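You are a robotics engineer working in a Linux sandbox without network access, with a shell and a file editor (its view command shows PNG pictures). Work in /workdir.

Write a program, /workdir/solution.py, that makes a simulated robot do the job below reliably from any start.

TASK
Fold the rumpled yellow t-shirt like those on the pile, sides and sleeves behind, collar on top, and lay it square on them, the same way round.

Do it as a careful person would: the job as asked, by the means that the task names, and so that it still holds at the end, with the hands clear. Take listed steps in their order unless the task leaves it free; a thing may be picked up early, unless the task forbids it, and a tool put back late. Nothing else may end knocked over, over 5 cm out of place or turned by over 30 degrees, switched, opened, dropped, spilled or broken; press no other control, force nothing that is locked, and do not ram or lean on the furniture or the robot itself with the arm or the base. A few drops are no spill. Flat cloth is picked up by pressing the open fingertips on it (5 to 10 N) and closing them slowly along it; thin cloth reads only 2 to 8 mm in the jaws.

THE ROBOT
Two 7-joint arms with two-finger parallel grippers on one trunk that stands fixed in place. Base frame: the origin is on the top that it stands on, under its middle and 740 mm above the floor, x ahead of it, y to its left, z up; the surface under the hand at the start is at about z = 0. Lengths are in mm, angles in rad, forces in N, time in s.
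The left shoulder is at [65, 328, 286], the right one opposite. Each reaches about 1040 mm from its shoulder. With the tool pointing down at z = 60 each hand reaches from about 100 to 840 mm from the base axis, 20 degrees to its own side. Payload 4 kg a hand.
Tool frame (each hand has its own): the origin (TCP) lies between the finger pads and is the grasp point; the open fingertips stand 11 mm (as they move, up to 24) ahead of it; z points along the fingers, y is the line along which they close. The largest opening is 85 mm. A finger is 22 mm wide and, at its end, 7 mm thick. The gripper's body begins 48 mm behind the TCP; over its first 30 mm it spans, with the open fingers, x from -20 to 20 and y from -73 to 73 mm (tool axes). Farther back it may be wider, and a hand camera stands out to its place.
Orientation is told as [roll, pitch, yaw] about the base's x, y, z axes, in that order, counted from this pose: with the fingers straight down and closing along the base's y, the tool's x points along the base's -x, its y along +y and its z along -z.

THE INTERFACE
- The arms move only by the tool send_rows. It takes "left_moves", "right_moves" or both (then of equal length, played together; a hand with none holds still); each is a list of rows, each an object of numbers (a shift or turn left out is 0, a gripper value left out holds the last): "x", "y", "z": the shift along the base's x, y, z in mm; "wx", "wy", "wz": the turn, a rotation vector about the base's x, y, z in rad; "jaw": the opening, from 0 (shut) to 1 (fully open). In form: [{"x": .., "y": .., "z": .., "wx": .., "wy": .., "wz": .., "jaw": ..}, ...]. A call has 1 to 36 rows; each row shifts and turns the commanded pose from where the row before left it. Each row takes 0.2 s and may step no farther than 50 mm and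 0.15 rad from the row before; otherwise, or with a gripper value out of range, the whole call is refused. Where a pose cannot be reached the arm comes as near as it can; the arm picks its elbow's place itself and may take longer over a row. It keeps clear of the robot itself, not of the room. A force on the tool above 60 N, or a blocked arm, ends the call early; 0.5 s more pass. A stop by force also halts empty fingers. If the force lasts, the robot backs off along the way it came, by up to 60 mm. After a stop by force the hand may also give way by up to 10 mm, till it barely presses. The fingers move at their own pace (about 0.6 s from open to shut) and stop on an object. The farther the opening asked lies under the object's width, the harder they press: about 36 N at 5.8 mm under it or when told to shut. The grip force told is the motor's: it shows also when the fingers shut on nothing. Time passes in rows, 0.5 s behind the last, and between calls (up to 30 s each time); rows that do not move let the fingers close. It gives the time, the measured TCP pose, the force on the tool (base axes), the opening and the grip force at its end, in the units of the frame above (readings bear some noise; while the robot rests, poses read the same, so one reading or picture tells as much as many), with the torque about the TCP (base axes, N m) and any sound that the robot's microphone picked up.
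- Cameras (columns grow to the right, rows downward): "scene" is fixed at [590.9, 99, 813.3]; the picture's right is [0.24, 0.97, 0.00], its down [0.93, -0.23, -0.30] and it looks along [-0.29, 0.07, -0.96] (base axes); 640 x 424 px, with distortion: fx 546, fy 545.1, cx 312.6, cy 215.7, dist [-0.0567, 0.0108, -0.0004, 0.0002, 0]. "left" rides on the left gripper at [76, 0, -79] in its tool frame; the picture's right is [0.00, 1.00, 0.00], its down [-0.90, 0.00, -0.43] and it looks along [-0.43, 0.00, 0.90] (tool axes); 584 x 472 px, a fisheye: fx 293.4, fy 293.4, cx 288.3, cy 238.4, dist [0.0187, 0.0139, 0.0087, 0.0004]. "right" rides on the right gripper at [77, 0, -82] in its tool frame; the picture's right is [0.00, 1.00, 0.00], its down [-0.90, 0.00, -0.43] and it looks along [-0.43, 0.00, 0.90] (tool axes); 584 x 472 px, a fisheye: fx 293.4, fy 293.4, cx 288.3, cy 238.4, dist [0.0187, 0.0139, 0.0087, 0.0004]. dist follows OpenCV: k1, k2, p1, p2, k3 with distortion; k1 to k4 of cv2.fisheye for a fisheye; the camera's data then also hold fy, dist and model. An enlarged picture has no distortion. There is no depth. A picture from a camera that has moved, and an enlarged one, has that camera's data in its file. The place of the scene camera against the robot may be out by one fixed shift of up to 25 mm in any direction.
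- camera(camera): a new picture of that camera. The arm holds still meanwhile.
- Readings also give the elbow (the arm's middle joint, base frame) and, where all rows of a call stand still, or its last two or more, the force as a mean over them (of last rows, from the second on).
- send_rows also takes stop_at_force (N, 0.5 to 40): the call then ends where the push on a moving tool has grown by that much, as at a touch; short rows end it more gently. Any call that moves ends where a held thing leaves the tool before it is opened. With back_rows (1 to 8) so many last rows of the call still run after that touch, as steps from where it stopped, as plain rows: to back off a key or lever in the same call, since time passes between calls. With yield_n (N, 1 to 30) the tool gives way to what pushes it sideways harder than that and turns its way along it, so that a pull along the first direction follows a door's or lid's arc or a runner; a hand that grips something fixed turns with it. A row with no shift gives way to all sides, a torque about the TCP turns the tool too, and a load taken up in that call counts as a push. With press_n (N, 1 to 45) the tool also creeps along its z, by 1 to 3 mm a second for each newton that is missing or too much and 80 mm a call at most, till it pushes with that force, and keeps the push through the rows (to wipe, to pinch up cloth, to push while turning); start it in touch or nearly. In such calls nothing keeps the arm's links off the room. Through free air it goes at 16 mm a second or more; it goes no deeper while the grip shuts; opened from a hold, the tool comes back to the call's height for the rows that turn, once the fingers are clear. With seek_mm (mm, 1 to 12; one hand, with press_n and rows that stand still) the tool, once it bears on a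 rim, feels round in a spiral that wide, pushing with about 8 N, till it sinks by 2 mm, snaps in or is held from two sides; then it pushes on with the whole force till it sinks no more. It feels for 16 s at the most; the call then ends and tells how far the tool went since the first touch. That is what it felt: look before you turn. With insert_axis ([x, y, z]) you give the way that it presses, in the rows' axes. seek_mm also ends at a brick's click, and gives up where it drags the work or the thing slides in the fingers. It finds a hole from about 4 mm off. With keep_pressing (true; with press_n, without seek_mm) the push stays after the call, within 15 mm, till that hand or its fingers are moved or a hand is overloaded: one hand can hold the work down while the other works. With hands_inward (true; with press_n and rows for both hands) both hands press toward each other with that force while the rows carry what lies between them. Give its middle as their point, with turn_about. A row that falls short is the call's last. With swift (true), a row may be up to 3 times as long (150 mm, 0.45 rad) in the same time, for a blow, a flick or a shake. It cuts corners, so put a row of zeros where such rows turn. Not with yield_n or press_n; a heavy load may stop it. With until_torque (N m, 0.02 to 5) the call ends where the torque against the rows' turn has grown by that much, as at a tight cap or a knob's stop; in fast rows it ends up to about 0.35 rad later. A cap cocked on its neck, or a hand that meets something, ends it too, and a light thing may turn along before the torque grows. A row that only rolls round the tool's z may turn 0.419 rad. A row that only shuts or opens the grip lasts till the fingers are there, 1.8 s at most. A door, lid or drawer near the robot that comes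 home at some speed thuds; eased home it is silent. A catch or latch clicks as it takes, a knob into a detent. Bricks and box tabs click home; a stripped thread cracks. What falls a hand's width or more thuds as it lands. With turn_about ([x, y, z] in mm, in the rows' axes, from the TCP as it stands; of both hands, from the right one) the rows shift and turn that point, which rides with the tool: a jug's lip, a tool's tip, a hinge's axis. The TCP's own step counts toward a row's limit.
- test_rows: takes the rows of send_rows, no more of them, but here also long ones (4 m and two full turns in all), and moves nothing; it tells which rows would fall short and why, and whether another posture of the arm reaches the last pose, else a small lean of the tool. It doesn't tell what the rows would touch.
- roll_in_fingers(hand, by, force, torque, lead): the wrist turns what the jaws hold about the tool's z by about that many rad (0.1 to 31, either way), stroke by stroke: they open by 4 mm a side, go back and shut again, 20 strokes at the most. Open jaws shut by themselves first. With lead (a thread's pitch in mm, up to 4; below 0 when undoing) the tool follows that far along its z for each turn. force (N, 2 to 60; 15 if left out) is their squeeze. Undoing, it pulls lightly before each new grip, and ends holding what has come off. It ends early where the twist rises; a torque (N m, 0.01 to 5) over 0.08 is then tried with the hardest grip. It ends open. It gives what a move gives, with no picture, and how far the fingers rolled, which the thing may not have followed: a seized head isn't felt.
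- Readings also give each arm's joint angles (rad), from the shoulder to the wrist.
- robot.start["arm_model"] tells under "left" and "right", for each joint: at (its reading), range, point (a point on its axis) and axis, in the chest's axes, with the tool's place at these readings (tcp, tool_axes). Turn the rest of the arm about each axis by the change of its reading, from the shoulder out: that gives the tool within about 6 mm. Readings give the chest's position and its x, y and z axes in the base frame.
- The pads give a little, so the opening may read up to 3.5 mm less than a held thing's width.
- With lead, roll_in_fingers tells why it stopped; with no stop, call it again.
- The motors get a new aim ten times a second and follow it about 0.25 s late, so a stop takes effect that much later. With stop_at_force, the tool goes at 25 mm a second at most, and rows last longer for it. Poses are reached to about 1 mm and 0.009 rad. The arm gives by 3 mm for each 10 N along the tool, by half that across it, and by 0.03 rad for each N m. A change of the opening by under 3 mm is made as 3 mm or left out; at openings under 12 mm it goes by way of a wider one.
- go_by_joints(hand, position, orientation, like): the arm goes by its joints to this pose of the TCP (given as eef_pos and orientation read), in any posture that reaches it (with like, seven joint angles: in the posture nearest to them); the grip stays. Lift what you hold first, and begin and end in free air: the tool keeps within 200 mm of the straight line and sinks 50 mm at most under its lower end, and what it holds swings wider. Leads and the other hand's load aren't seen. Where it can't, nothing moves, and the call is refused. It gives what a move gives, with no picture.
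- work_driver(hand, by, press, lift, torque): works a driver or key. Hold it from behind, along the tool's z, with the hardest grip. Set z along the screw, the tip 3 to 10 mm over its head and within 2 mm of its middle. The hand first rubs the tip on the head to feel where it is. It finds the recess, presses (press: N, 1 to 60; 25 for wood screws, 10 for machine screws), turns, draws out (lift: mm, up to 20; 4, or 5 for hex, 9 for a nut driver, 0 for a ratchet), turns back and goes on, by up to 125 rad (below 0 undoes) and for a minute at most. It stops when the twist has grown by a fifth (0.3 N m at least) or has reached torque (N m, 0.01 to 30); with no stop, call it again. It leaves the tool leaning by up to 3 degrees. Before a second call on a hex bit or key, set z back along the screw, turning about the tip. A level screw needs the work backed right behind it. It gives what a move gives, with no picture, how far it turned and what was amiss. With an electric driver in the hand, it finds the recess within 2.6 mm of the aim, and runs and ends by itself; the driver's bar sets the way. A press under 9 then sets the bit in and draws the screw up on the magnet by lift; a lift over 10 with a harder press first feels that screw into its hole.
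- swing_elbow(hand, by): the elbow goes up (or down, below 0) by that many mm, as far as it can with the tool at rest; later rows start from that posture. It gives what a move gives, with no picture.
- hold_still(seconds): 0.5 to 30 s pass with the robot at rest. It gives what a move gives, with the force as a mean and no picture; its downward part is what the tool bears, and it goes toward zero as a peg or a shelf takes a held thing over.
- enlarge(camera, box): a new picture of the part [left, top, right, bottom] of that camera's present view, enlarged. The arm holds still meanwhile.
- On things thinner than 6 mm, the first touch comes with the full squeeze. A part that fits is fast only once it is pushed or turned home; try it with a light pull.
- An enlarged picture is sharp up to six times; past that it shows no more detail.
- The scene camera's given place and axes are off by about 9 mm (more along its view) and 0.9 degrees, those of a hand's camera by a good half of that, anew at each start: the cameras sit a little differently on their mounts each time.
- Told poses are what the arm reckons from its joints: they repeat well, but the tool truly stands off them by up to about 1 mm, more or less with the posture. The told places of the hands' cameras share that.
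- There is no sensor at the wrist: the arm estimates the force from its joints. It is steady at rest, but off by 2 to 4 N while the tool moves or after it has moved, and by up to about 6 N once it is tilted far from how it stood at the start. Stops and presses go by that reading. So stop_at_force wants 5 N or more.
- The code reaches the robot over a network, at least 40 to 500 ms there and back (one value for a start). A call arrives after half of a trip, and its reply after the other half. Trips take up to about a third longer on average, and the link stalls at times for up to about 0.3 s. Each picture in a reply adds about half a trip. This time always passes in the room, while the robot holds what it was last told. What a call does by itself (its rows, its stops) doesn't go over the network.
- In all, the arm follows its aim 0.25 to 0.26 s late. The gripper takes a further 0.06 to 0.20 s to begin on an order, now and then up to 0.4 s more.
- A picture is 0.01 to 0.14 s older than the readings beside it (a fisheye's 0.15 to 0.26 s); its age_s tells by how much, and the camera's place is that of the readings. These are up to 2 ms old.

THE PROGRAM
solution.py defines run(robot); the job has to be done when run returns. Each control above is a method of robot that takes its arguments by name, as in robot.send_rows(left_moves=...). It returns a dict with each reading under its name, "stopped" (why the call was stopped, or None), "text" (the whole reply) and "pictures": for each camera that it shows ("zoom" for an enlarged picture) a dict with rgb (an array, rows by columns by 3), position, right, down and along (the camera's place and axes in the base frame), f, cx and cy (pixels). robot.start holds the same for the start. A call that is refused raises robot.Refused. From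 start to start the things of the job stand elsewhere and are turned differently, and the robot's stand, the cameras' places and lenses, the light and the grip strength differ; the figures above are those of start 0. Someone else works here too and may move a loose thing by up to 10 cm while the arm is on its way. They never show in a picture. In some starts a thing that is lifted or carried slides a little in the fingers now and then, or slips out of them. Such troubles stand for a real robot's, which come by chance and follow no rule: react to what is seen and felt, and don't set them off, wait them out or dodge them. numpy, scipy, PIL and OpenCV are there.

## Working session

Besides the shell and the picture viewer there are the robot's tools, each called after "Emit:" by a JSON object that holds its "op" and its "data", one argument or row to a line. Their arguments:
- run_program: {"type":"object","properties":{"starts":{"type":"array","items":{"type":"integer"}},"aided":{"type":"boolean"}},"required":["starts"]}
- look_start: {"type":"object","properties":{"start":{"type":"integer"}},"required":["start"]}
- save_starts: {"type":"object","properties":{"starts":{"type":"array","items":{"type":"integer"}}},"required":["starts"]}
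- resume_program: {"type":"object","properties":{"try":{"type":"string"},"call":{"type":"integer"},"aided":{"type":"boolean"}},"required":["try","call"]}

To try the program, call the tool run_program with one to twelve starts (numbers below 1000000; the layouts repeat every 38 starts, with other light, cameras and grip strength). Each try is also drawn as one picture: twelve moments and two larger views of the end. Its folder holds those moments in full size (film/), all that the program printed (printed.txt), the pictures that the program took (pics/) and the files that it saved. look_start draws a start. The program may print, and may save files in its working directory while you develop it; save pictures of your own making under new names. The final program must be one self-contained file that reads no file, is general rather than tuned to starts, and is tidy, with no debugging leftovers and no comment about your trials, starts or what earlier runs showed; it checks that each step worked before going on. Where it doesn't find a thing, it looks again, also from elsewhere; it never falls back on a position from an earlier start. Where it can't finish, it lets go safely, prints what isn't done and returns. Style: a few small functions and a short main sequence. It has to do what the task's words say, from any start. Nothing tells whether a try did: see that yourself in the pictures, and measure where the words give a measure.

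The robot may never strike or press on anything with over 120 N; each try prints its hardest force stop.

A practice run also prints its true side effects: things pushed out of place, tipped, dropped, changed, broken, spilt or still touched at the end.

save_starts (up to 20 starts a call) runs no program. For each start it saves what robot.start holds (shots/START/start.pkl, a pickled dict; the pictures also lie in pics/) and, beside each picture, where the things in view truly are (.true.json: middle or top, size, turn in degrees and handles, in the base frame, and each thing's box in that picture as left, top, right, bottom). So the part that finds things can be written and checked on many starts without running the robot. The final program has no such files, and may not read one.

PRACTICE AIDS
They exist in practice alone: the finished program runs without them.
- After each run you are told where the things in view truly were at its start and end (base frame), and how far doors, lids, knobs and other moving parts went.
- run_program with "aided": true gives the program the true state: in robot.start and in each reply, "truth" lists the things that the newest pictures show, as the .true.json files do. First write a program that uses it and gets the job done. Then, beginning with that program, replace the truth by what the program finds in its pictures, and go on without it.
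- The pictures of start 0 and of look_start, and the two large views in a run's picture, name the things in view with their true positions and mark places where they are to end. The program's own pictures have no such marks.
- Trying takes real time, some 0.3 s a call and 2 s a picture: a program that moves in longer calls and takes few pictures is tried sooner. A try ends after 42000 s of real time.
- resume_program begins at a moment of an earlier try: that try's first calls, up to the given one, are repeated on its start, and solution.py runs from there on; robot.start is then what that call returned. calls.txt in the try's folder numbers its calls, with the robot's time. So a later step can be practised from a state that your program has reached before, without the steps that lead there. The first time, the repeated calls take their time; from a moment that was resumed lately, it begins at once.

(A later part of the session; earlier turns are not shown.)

View /workdir/tmp/ma.png

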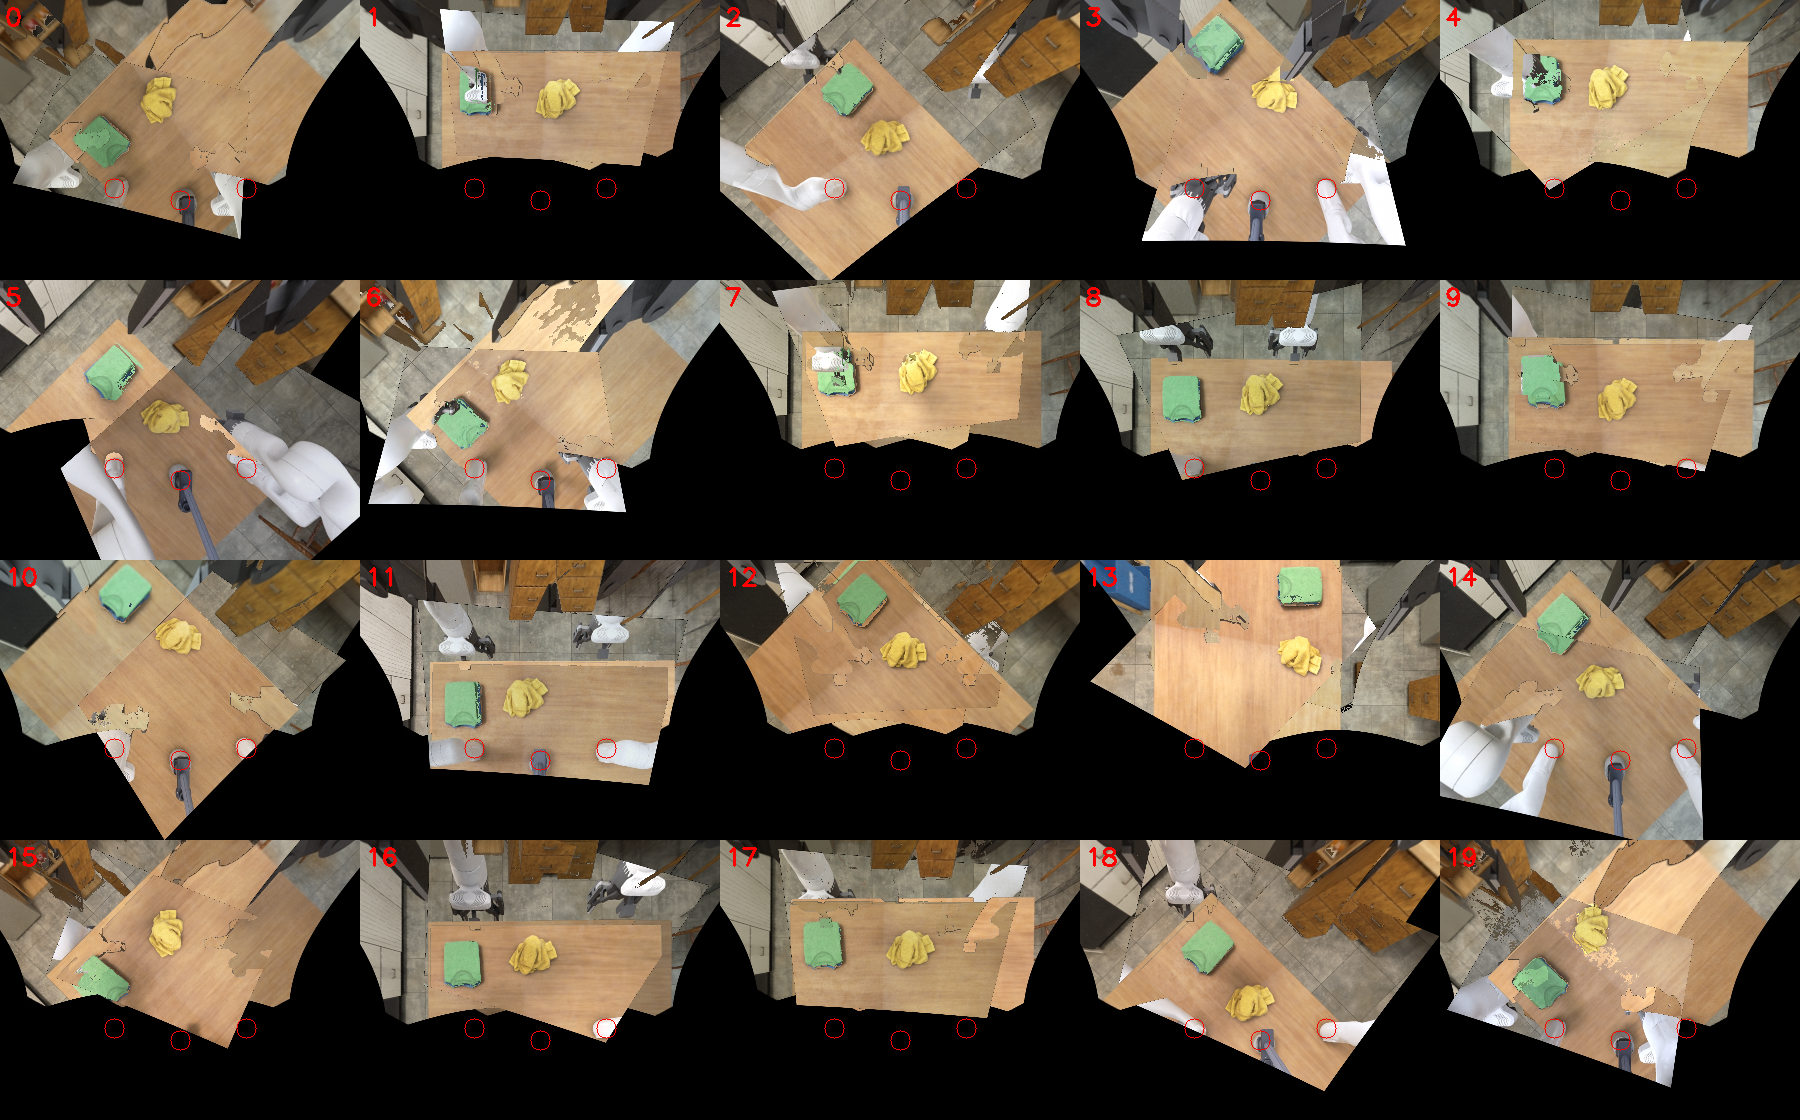

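View /workdir/tmp/mb.png

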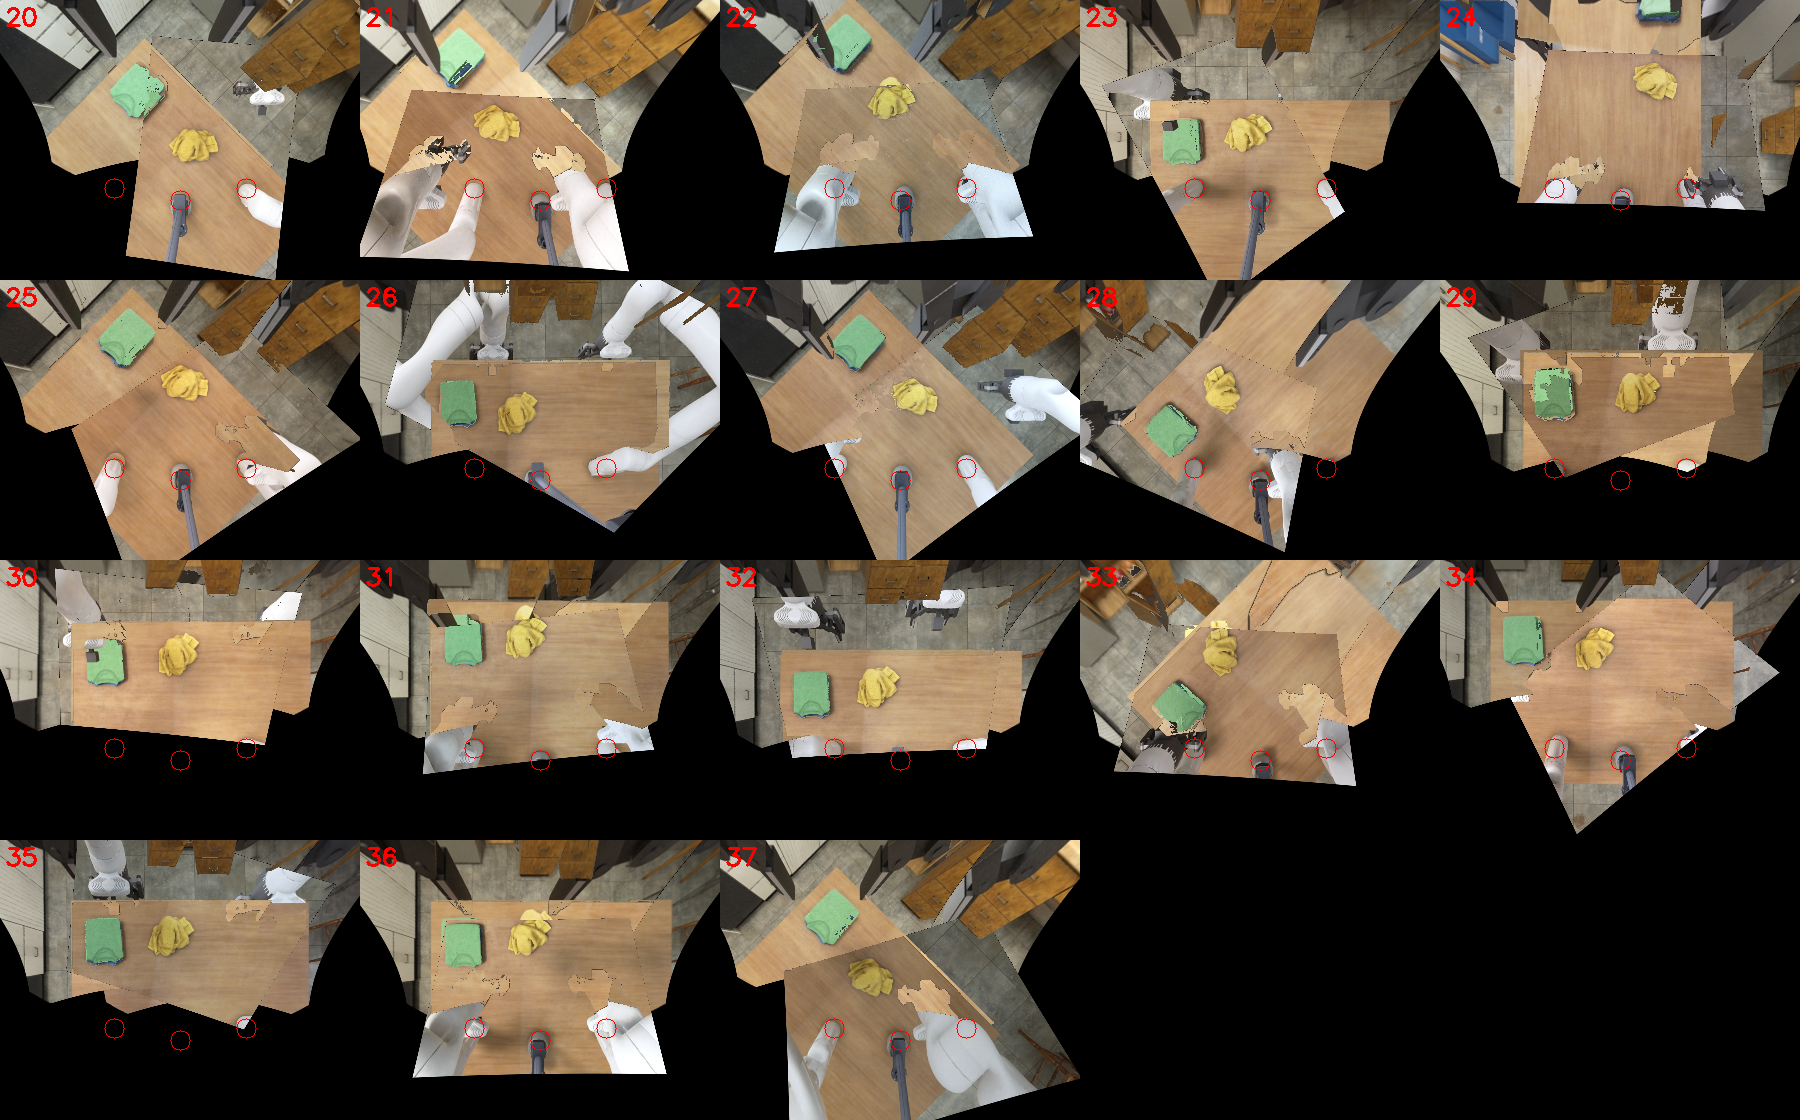

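```bash
cd /workdir; cat > solution.py <<'E'
import time, json
import numpy as np, cv2
from scipy.spatial.transform import Rotation as Rot

def rot(r, h): return Rot.from_euler('xyz', r[h+'_orientation'])
class B:
    def __init__(s, robot): s.robot=robot; s.r=robot.start
    def pos(s,h): return np.array(s.r[h+'_eef_pos'],float)
    def go(s, step=45, **k):
        goals={h:k.pop(h) for h in ('left','right') if h in k}
        n=1; D={}
        for h,(p,R,j) in goals.items():
            d=np.zeros(3) if p is None else np.array(p,float)-s.pos(h)
            w=np.zeros(3) if R is None else (R*rot(s.r,h).inv()).as_rotvec()
            n=max(n,int(np.ceil(np.linalg.norm(d)/step)),int(np.ceil(np.linalg.norm(w)/.14))); D[h]=(d,w,j)
        a={}
        for h,(d,w,j) in D.items():
            row=dict(zip(('x','y','z','wx','wy','wz'),map(float,np.r_[d,w]/n)))
            if j is not None: row['jaw']=j
            a[h+'_moves']=[row]*n
        t=time.time(); s.r=s.robot.send_rows(**a,**k)
        print('go',n,'real',round(time.time()-t,1),'t',s.r['time'],s.r['stopped'],[(s.r[h+'_eef_pos'],s.r[h+'_wrist_force'],s.r[h+'_gripper_width']) for h in goals], list(s.r.get('pictures',{})))
        if 'truth' in s.r: print('   ',[t for t in s.r['truth'] if 'yellow' in t['name']])
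        return s.r
def run(robot):
    b=B(robot)
    c=[t for t in robot.start['truth'] if 'yellow' in t['name']][0]['centre']
    I=Rot.identity()
    b.go(left=([400,400,350],I,1), right=([400,-400,350],I,1))
    t=time.time(); r=robot.camera(camera='scene'); print(time.time()-t, r['text'])
    r=robot.enlarge(camera='scene',box=[250,135,430,295]); print(r['text'], {k:v for k,v in r['pictures']['zoom'].items() if k!='rgb'}, r['pictures']['zoom']['rgb'].shape)
    r=robot.enlarge(camera='scene',box=[0,130,180,300])
    b.go(right=([c[0],c[1],160],I,.8))
    robot.camera(camera='right')
    b.go(right=([c[0],c[1],60],I,.8))
    b.go(right=(None,None,0))
    print(b.r['text'])
    b.go(right=([450,-100,700],I,0), left=([450,330,400],Rot.from_euler('x',-1.2),1))
    for cam in ('scene','left','right'): r=robot.camera(camera=cam)
    print(r['text'], r.get('truth'))
E
```

```text
(no output)
```

Emit:
{"op": "run_program", "data": {
  "starts": [1],
  "aided": true
}}

```text
start 1: the program ran to its end; ended at 18 s after 12 calls; force stops 0; side effects: toddler tee is still touched; picture: runs/003_start1/film.png
truly, at the start (base frame, mm): yellow t-shirt middle [508.0, -63.0, 32.0], its own corners (two of the hem, then the upper outer ends) [[428.0, -61.0, 1.0], [501.0, -59.0, 1.0], [550.0, -165.0, 1.0], [459.0, 18.0, 1.0]], the middle of its top edge [590.0, -92.0, 5.0], 21% lying open; folded green t-shirt middle [537.0, 327.0, 31.0], turned 91.0 degrees; folded blue t-shirt middle [526.0, 334.0, 10.0], turned 89.0 degrees
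truly, at the end (base frame, mm): yellow t-shirt middle [466.0, -87.0, 421.0], its own corners (two of the hem, then the upper outer ends) [[404.0, -118.0, 347.0], [449.0, -89.0, 397.0], [532.0, -148.0, 357.0], [417.0, -51.0, 257.0]], the middle of its top edge [558.0, -85.0, 396.0], 13% lying open; folded green t-shirt middle [537.0, 327.0, 31.0], turned 91.0 degrees; folded blue t-shirt middle [526.0, 334.0, 10.0], turned 89.0 degrees
.0, -61.0, 1.0], [501.0, -59.0, 1.0], [550.0, -165.0, 1.0], [459.0, 18.0, 1.0]], 'lies_open': 0.21, 'neck': [590.0, -92.0, 5.0]}]
go 1 real 30.6 t 12.2 None [([508.8, -62.4, 60.2], [0.0, 1.0, 1.1], 9.9)] []
    [{'name': 'yellow t-shirt', 'centre': [506.0, -58.0, 25.0], 'corners': [[551.0, -175.0, 7.0], [607.0, -86.0, 3.0], [444.0, 42.0, 3.0], [404.0, -52.0, 1.0]], 'top_z': 86.0, 'own_corners': [[426.0, -61.0, 1.0], [500.0, -64.0, 1.0], [547.0, -163.0, 1.0], [459.0, 18.0, 1.0]], 'lies_open': 0.19, 'neck': [591.0, -92.0, 5.0]}]
time: 12.2
left_eef_pos: [400.2, 399.8, 350.7]
left_orientation: [0.0, 0.0, 0.0]
left_wrist_force: [1.0, -0.3, 1.0]
left_mean force: [1.06, -0.36, 1.02]
left_torque: [0.08, 0.13, -0.07]
left_gripper_width: 85.2
left_grip_force: 0.1
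left_joint angles: [-1.201, 0.269, -1.267, 1.602, 0.258, 1.461, 3.058]
left_elbow: [89.2, 432.1, 693.1]
right_eef_pos: [508.8, -62.4, 60.2]
right_orientation: [0.005, -0.002, 0.004]
right_wrist_force: [0.0, 1.0, 1.1]
right_mean force: [-0.18, 1.18, 0.79]
right_torque: [-0.06, -0.06, 0.29]
right_gripper_width: 9.9
right_grip_force: 36.2
right_joint angles: [0.059, 0.977, -0.885, 1.538, 0.84, 1.033, 1.974]
right_elbow: [406.0, -317.0, 525.0]
right joints allow a turn about the tool's z of: [6.283, -1.222]
chest position: [0.0, -0.0, 286.0]
chest axes: [[1.0, 0.0, 0.0], [0.0, 1.0, 0.0], [0.0, 0.0, 1.0]]
go 15 real 49.3 t 17.1 None [([436.6, 348.1, 387.3], [-0.9, -0.7, 0.6], 85.2), ([469.0, -87.4, 490.8], [0.0, 0.4, -0.5], 9.9)] []
    [{'name': 'yellow t-shirt', 'centre': [466.0, -87.0, 421.0], 'corners': [[541.0, -157.0, 363.0], [572.0, -77.0, 403.0], [359.0, -68.0, 320.0], [397.0, -142.0, 373.0]], 'top_z': 516.0, 'own_corners': [[405.0, -118.0, 347.0], [449.0, -89.0, 397.0], [532.0, -149.0, 357.0], [417.0, -51.0, 257.0]], 'lies_open': 0.13, 'neck': [558.0, -85.0, 396.0]}]
taken [{'name': 'yellow t-shirt', 'centre': [466.0, -87.0, 421.0], 'corners': [[542.0, -157.0, 363.0], [572.0, -77.0, 403.0], [359.0, -69.0, 320.0], [397.0, -142.0, 373.0]], 'top_z': 516.0, 'own_corners': [[404.0, -118.0, 347.0], [449.0, -89.0, 397.0], [532.0, -149.0, 357.0], [417.0, -51.0, 257.0]], 'lies_open': 0.13, 'neck': [558.0, -85.0, 396.0]}, {'name': 'folded green t-shirt', 'centre': [537.0, 327.0, 31.0], 'size': [189.0, 229.0, 21.0], 'yaw': 91.0, 'tilt': 0, 'foot_top_z': [21.0, 42.0]}, {'name': 'folded blue t-shirt', 'centre': [526.0, 334.0, 10.0], 'size': [189.0, 229.0, 21.0], 'yaw': 89.0, 'tilt': 0, 'foot_top_z': [-2.0, 22.0]}]
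```

```bash
cd /workdir; cd runs/003_start1; ls . pics film; cat calls.txt; cut -c1-330 printed.txt
```

```text
.:
calls.txt
film
film.png
pics
printed.txt
solution.py

film:
00_0s.png
01_0s.png
02_3s.png
03_3s.png
04_9s.png
05_9s.png
06_17s.png
07_17s.png
08_17s.png
09_17s.png
10_18s.png
11_18s.png

pics:
000_left.json
000_left.png
000_right.json
000_right.png
000_scene.json
000_scene.png
002_scene.json
002_scene.png
003_zoom.json
003_zoom.png
004_zoom.json
004_zoom.png
006_right.json
006_right.png
012_scene.json
012_scene.png
013_left.json
013_left.png
014_right.json
014_right.png
1 2.6 s send_rows
2 2.8 s camera
3 3.0 s enlarge
4 3.3 s enlarge
5 6.6 s send_rows
6 6.8 s camera
7 9.0 s send_rows
8 12.2 s send_rows
9 17.1 s send_rows
10 17.3 s camera
11 17.6 s camera
12 17.9 s camera
go 7 real 1.4 t 2.6 None [([400.2, 399.8, 350.8], [1.1, -0.5, 0.7], 85.2), ([399.9, -400.5, 349.9], [0.1, 1.1, -0.9], 85.2)] []
    [{'name': 'yellow t-shirt', 'centre': [508.0, -63.0, 32.0], 'corners': [[547.0, -184.0, 8.0], [604.0, -114.0, 2.0], [444.0, 41.0, 3.0], [411.0, -5.0, 4.0]], 'top_z': 111.0, 'own_corners': [[428.0, -61.0, 1.0], [501.0, -59.0, 1.0], [550.0, -165.0, 1.0], [459.0, 18.0, 1.0]], 'lies_open': 0.21, 'neck': [590.0, -92.0, 5.0]}]
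0.7761116027832031 taken
2.62 times; it has an f, cx and cy of its own {'position': array([261.6, -33.5, 817.6]), 'right': array([-0.0559, -0.9984,  0.    ]), 'down': array([-0.9549,  0.0535, -0.2922]), 'along': array([ 0.2917, -0.0163, -0.9564]), 'f': 1433.0, 'cx': 247.7, 'cy': 212.9, 'age_s': 0.108} (422, 640, 3)
go 9 real 1.6 t 6.6 None [([507.8, -63.3, 160.7], [0.5, 0.1, 0.0], 68.4)] []
    [{'name': 'yellow t-shirt', 'centre': [508.0, -63.0, 32.0], 'corners': [[547.0, -184.0, 8.0], [604.0, -114.0, 2.0], [444.0, 41.0, 3.0], [411.0, -5.0, 4.0]], 'top_z': 111.0, 'own_corners': [[428.0, -61.0, 1.0], [501.0, -59.0, 1.0], [550.0, -165.0, 1.0], [459.0, 18.0, 1.0]], 'lies_open': 0.21, 'neck': [590.0, -92.0, 5.0]}]
go 3 real 8.7 t 9.0 None [([508.7, -62.3, 59.8], [-0.4, 1.2, 0.3], 68.4)] []
    [{'name': 'yellow t-shirt', 'centre': [507.0, -60.0, 26.0], 'corners': [[547.0, -184.0, 9.0], [604.0, -114.0, 2.0], [444.0, 41.0, 4.0], [410.0, -5.0, 3.0]], 'top_z': 83.0, 'own_corners': [[428.0, -61.0, 1.0], [501.0, -59.0, 1.0], [550.0, -165.0, 1.0], [459.0, 18.0, 1.0]], 'lies_open': 0.21, 'neck': [590.0, -92.0, 5.0]}]
go 1 real 30.6 t 12.2 None [([508.8, -62.4, 60.2], [0.0, 1.0, 1.1], 9.9)] []
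    [{'name': 'yellow t-shirt', 'centre': [506.0, -58.0, 25.0], 'corners': [[551.0, -175.0, 7.0], [607.0, -86.0, 3.0], [444.0, 42.0, 3.0], [404.0, -52.0, 1.0]], 'top_z': 86.0, 'own_corners': [[426.0, -61.0, 1.0], [500.0, -64.0, 1.0], [547.0, -163.0, 1.0], [459.0, 18.0, 1.0]], 'lies_open': 0.19, 'neck': [591.0, -92.0, 5.0]}]
time: 12.2
left_eef_pos: [400.2, 399.8, 350.7]
left_orientation: [0.0, 0.0, 0.0]
left_wrist_force: [1.0, -0.3, 1.0]
left_mean force: [1.06, -0.36, 1.02]
left_torque: [0.08, 0.13, -0.07]
left_gripper_width: 85.2
left_grip_force: 0.1
left_joint angles: [-1.201, 0.269, -1.267, 1.602, 0.258, 1.461, 3.058]
left_elbow: [89.2, 432.1, 693.1]
right_eef_pos: [508.8, -62.4, 60.2]
right_orientation: [0.005, -0.002, 0.004]
right_wrist_force: [0.0, 1.0, 1.1]
right_mean force: [-0.18, 1.18, 0.79]
right_torque: [-0.06, -0.06, 0.29]
right_gripper_width: 9.9
right_grip_force: 36.2
right_joint angles: [0.059, 0.977, -0.885, 1.538, 0.84, 1.033, 1.974]
right_elbow: [406.0, -317.0, 525.0]
right joints allow a turn about the tool's z of: [6.283, -1.222]
chest position: [0.0, -0.0, 286.0]
chest axes: [[1.0, 0.0, 0.0], [0.0, 1.0, 0.0], [0.0, 0.0, 1.0]]
go 15 real 49.3 t 17.1 None [([436.6, 348.1, 387.3], [-0.9, -0.7, 0.6], 85.2), ([469.0, -87.4, 490.8], [0.0, 0.4, -0.5], 9.9)] []
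    [{'name': 'yellow t-shirt', 'centre': [466.0, -87.0, 421.0], 'corners': [[541.0, -157.0, 363.0], [572.0, -77.0, 403.0], [359.0, -68.0, 320.0], [397.0, -142.0, 373.0]], 'top_z': 516.0, 'own_corners': [[405.0, -118.0, 347.0], [449.0, -89.0, 397.0], [532.0, -149.0, 357.0], [417.0, -51.0, 257.0]], 'lies_open': 0.13, 'neck': [558
taken [{'name': 'yellow t-shirt', 'centre': [466.0, -87.0, 421.0], 'corners': [[542.0, -157.0, 363.0], [572.0, -77.0, 403.0], [359.0, -69.0, 320.0], [397.0, -142.0, 373.0]], 'top_z': 516.0, 'own_corners': [[404.0, -118.0, 347.0], [449.0, -89.0, 397.0], [532.0, -149.0, 357.0], [417.0, -51.0, 257.0]], 'lies_open': 0.13, 'neck': [5
```

View /workdir/runs/003_start1/film.png

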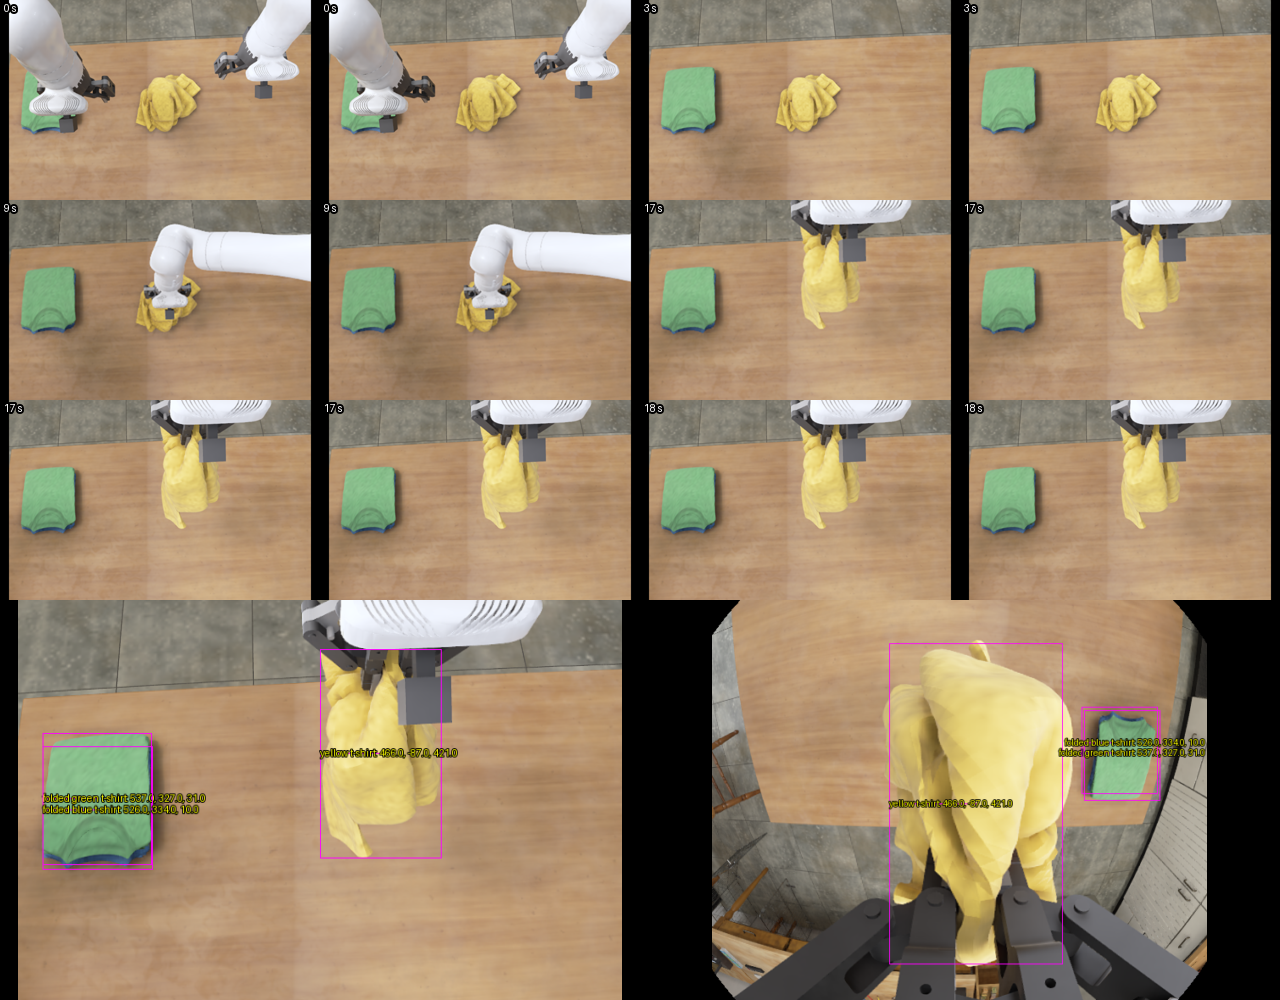

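```bash
cd /workdir/runs/003_start1/pics; python3 -c "
import cv2,numpy as np
a=[cv2.resize(cv2.imread(f),(640,472)) if 0 else cv2.imread(f) for f in ('003_zoom.png','004_zoom.png','006_right.png','013_left.png')]
c=np.zeros((944,1280,3),'u1')
for i,m in enumerate(a): c[i//2*472:i//2*472+m.shape[0], i%2*640:i%2*640+m.shape[1]]=m
cv2.imwrite('/workdir/tmp/v.png',c)"
```

```text
(no output)
```

View /workdir/tmp/v.png

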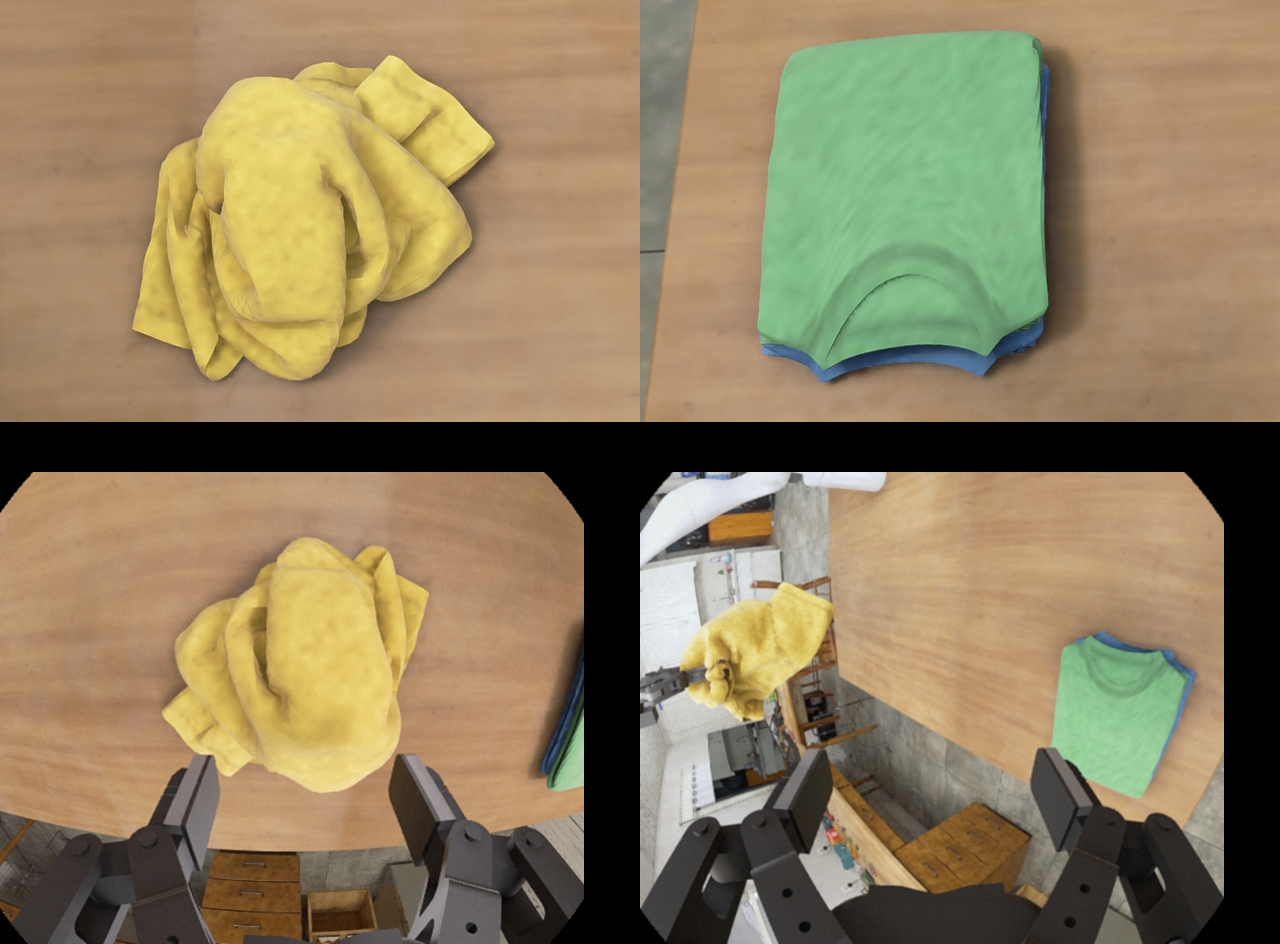

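```bash
mkdir -p /workdir/dev; cd /workdir/dev; cat > lib0.py <<'E'
import time, json, pickle
import numpy as np, cv2
from scipy.spatial.transform import Rotation as Rot, Slerp
HANDS=('left','right')
def yawR(a): return Rot.from_euler('z',a)
def V(*a): return np.array(np.hstack(a),float)
class B:
    def __init__(s, robot):
        s.robot=robot; s.r=robot.start; s.t0=time.time(); s.tr=robot.start.get('truth')
    def pos(s,h): return np.array(s.r[h+'_eef_pos'],float)
    def rot(s,h): return Rot.from_euler('xyz', s.r[h+'_orientation'])
    def shirt(s):
        return [t for t in s.tr if 'yellow' in t['name']][0]
    def note(s,tag,r):
        if r.get('truth') and any('yellow' in t['name'] for t in r['truth']): s.tr=r['truth']
        print(tag,'t',r.get('time'),'real',round(time.time()-s.t0),r.get('stopped'),*[(r[h+'_eef_pos'],r[h+'_wrist_force'],r[h+'_gripper_width']) for h in HANDS])
        extra=[l for l in r['text'].split('\n') if not l.startswith(('left_','right_','chest','time','left joints','right joints'))]
        if extra: print('    TEXT',extra)
        if s.tr:
            t=s.shirt(); print('    own',t['own_corners'],'neck',t['neck'],'open',t['lies_open'],'top',t['top_z'])
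    def rows(s, legs, step=45):
        """legs: list of dicts hand->(pos,R,jaw), optional n."""
        hands=[h for h in HANDS if any(h in l for l in legs)]
        cur={h:(s.pos(h),s.rot(h)) for h in hands}; out={h:[] for h in hands}
        for l in legs:
            n=l.get('n',1); D={}
            for h in hands:
                p,R,j=l.get(h,(None,None,None))
                p=cur[h][0] if p is None else np.array(p,float); R=cur[h][1] if R is None else R
                d=p-cur[h][0]; w=(R*cur[h][1].inv()).as_rotvec(); cur[h]=(p,R); D[h]=(d,w,j)
                st=l.get('step',step)
                n=max(n,int(np.ceil(np.linalg.norm(d)/st)),int(np.ceil(np.linalg.norm(w)/(.145 if st<=50 else .43))))
            for h,(d,w,j) in D.items():
                row=dict(zip(('x','y','z','wx','wy','wz'),map(float,np.r_[d,w]/n)))
                if j is not None: row['jaw']=float(j)
                out[h]+=[row]*n
        return out
    def go(s,*legs,step=45,tag='go',**k):
        out=s.rows(legs,step); N=len(next(iter(out.values())))
        for i in range(0,N,36):
            s.r=s.robot.send_rows(**{h+'_moves':v[i:i+36] for h,v in out.items()},**k); s.note(tag,s.r)
        return s.r
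    def joints(s,h,p,R,like=None):
        k={} if like is None else {'like':list(map(float,like))}
        s.r=s.robot.go_by_joints(hand=h,position=list(map(float,p)),orientation=list(map(float,R.as_euler('xyz'))),**k); s.note('joints',s.r); print('    q',s.r[h+'_joint angles'])
    def cam(s,*names):
        for n in names:
            r=s.robot.camera(camera=n)
            if r.get('truth') and any('yellow' in t['name'] for t in r['truth']): s.tr=r['truth']
        return r['pictures'][n]
    def home(s):
        for h,sg in (('left',1),('right',-1)):
            s.joints(h,[430,sg*330,330],yawR(0),[0,.3,0,1.5,0,1.35,1.57])
E
cat > e2.py <<'E'
def run(robot):
    b=B(robot)
    key=round(robot.start['pictures']['scene']['position'][0])
    var={262:0,202:1,223:2,187:3}[key]
    b.home(); b.cam('scene')
    t=b.shirt(); oc=np.array(t['own_corners']); c=np.array(t['centre'])
    tips={'left':oc[3][:2],'right':oc[2][:2]}
    G={}
    for h,p in tips.items():
        u=(p-c[:2])/np.linalg.norm(p-c[:2])
        a=np.arctan2(u[1],u[0])+(np.pi/2 if var%2==0 else 0)
        a=(a+np.pi/2)%np.pi-np.pi/2
        G[h]=(p+u*(0 if var%2 else 5),yawR(a)); print(h,p,a)
    j=.45
    b.go({h:(V(G[h][0],150),G[h][1],j) for h in HANDS},{h:(V(G[h][0],32),G[h][1],j) for h in HANDS})
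    b.cam('left','right')
    if var<2:
        b.go({**{h:(None,None,None) for h in HANDS},'n':3},*[{h:(None,None,jj) for h in HANDS} for jj in (.36,.27,.18,.09,0,0)],press_n=7,tag='pinch')
    else:
        for h in HANDS:
            b.go({h:(None,None,None),'n':3},*[{h:(None,None,jj)} for jj in (.36,.27,.18,.09,0,0)],press_n=7,tag='pinch')
    print(b.r['text'])
    b.cam('left','right')
    m=(tips['left']+tips['right'])/2
    b.go({h:(V(G[h][0],120),None,None) for h in HANDS},{'left':(V(480,m[1]+190,430),yawR(0 if var%2==0 else -1.3),None),'right':(V(480,m[1]-190,430),yawR(0 if var%2==0 else 1.3),None)})
    b.cam('scene','left','right')
E
cat lib0.py e2.py > ../solution.py
```

```text
(no output)
```

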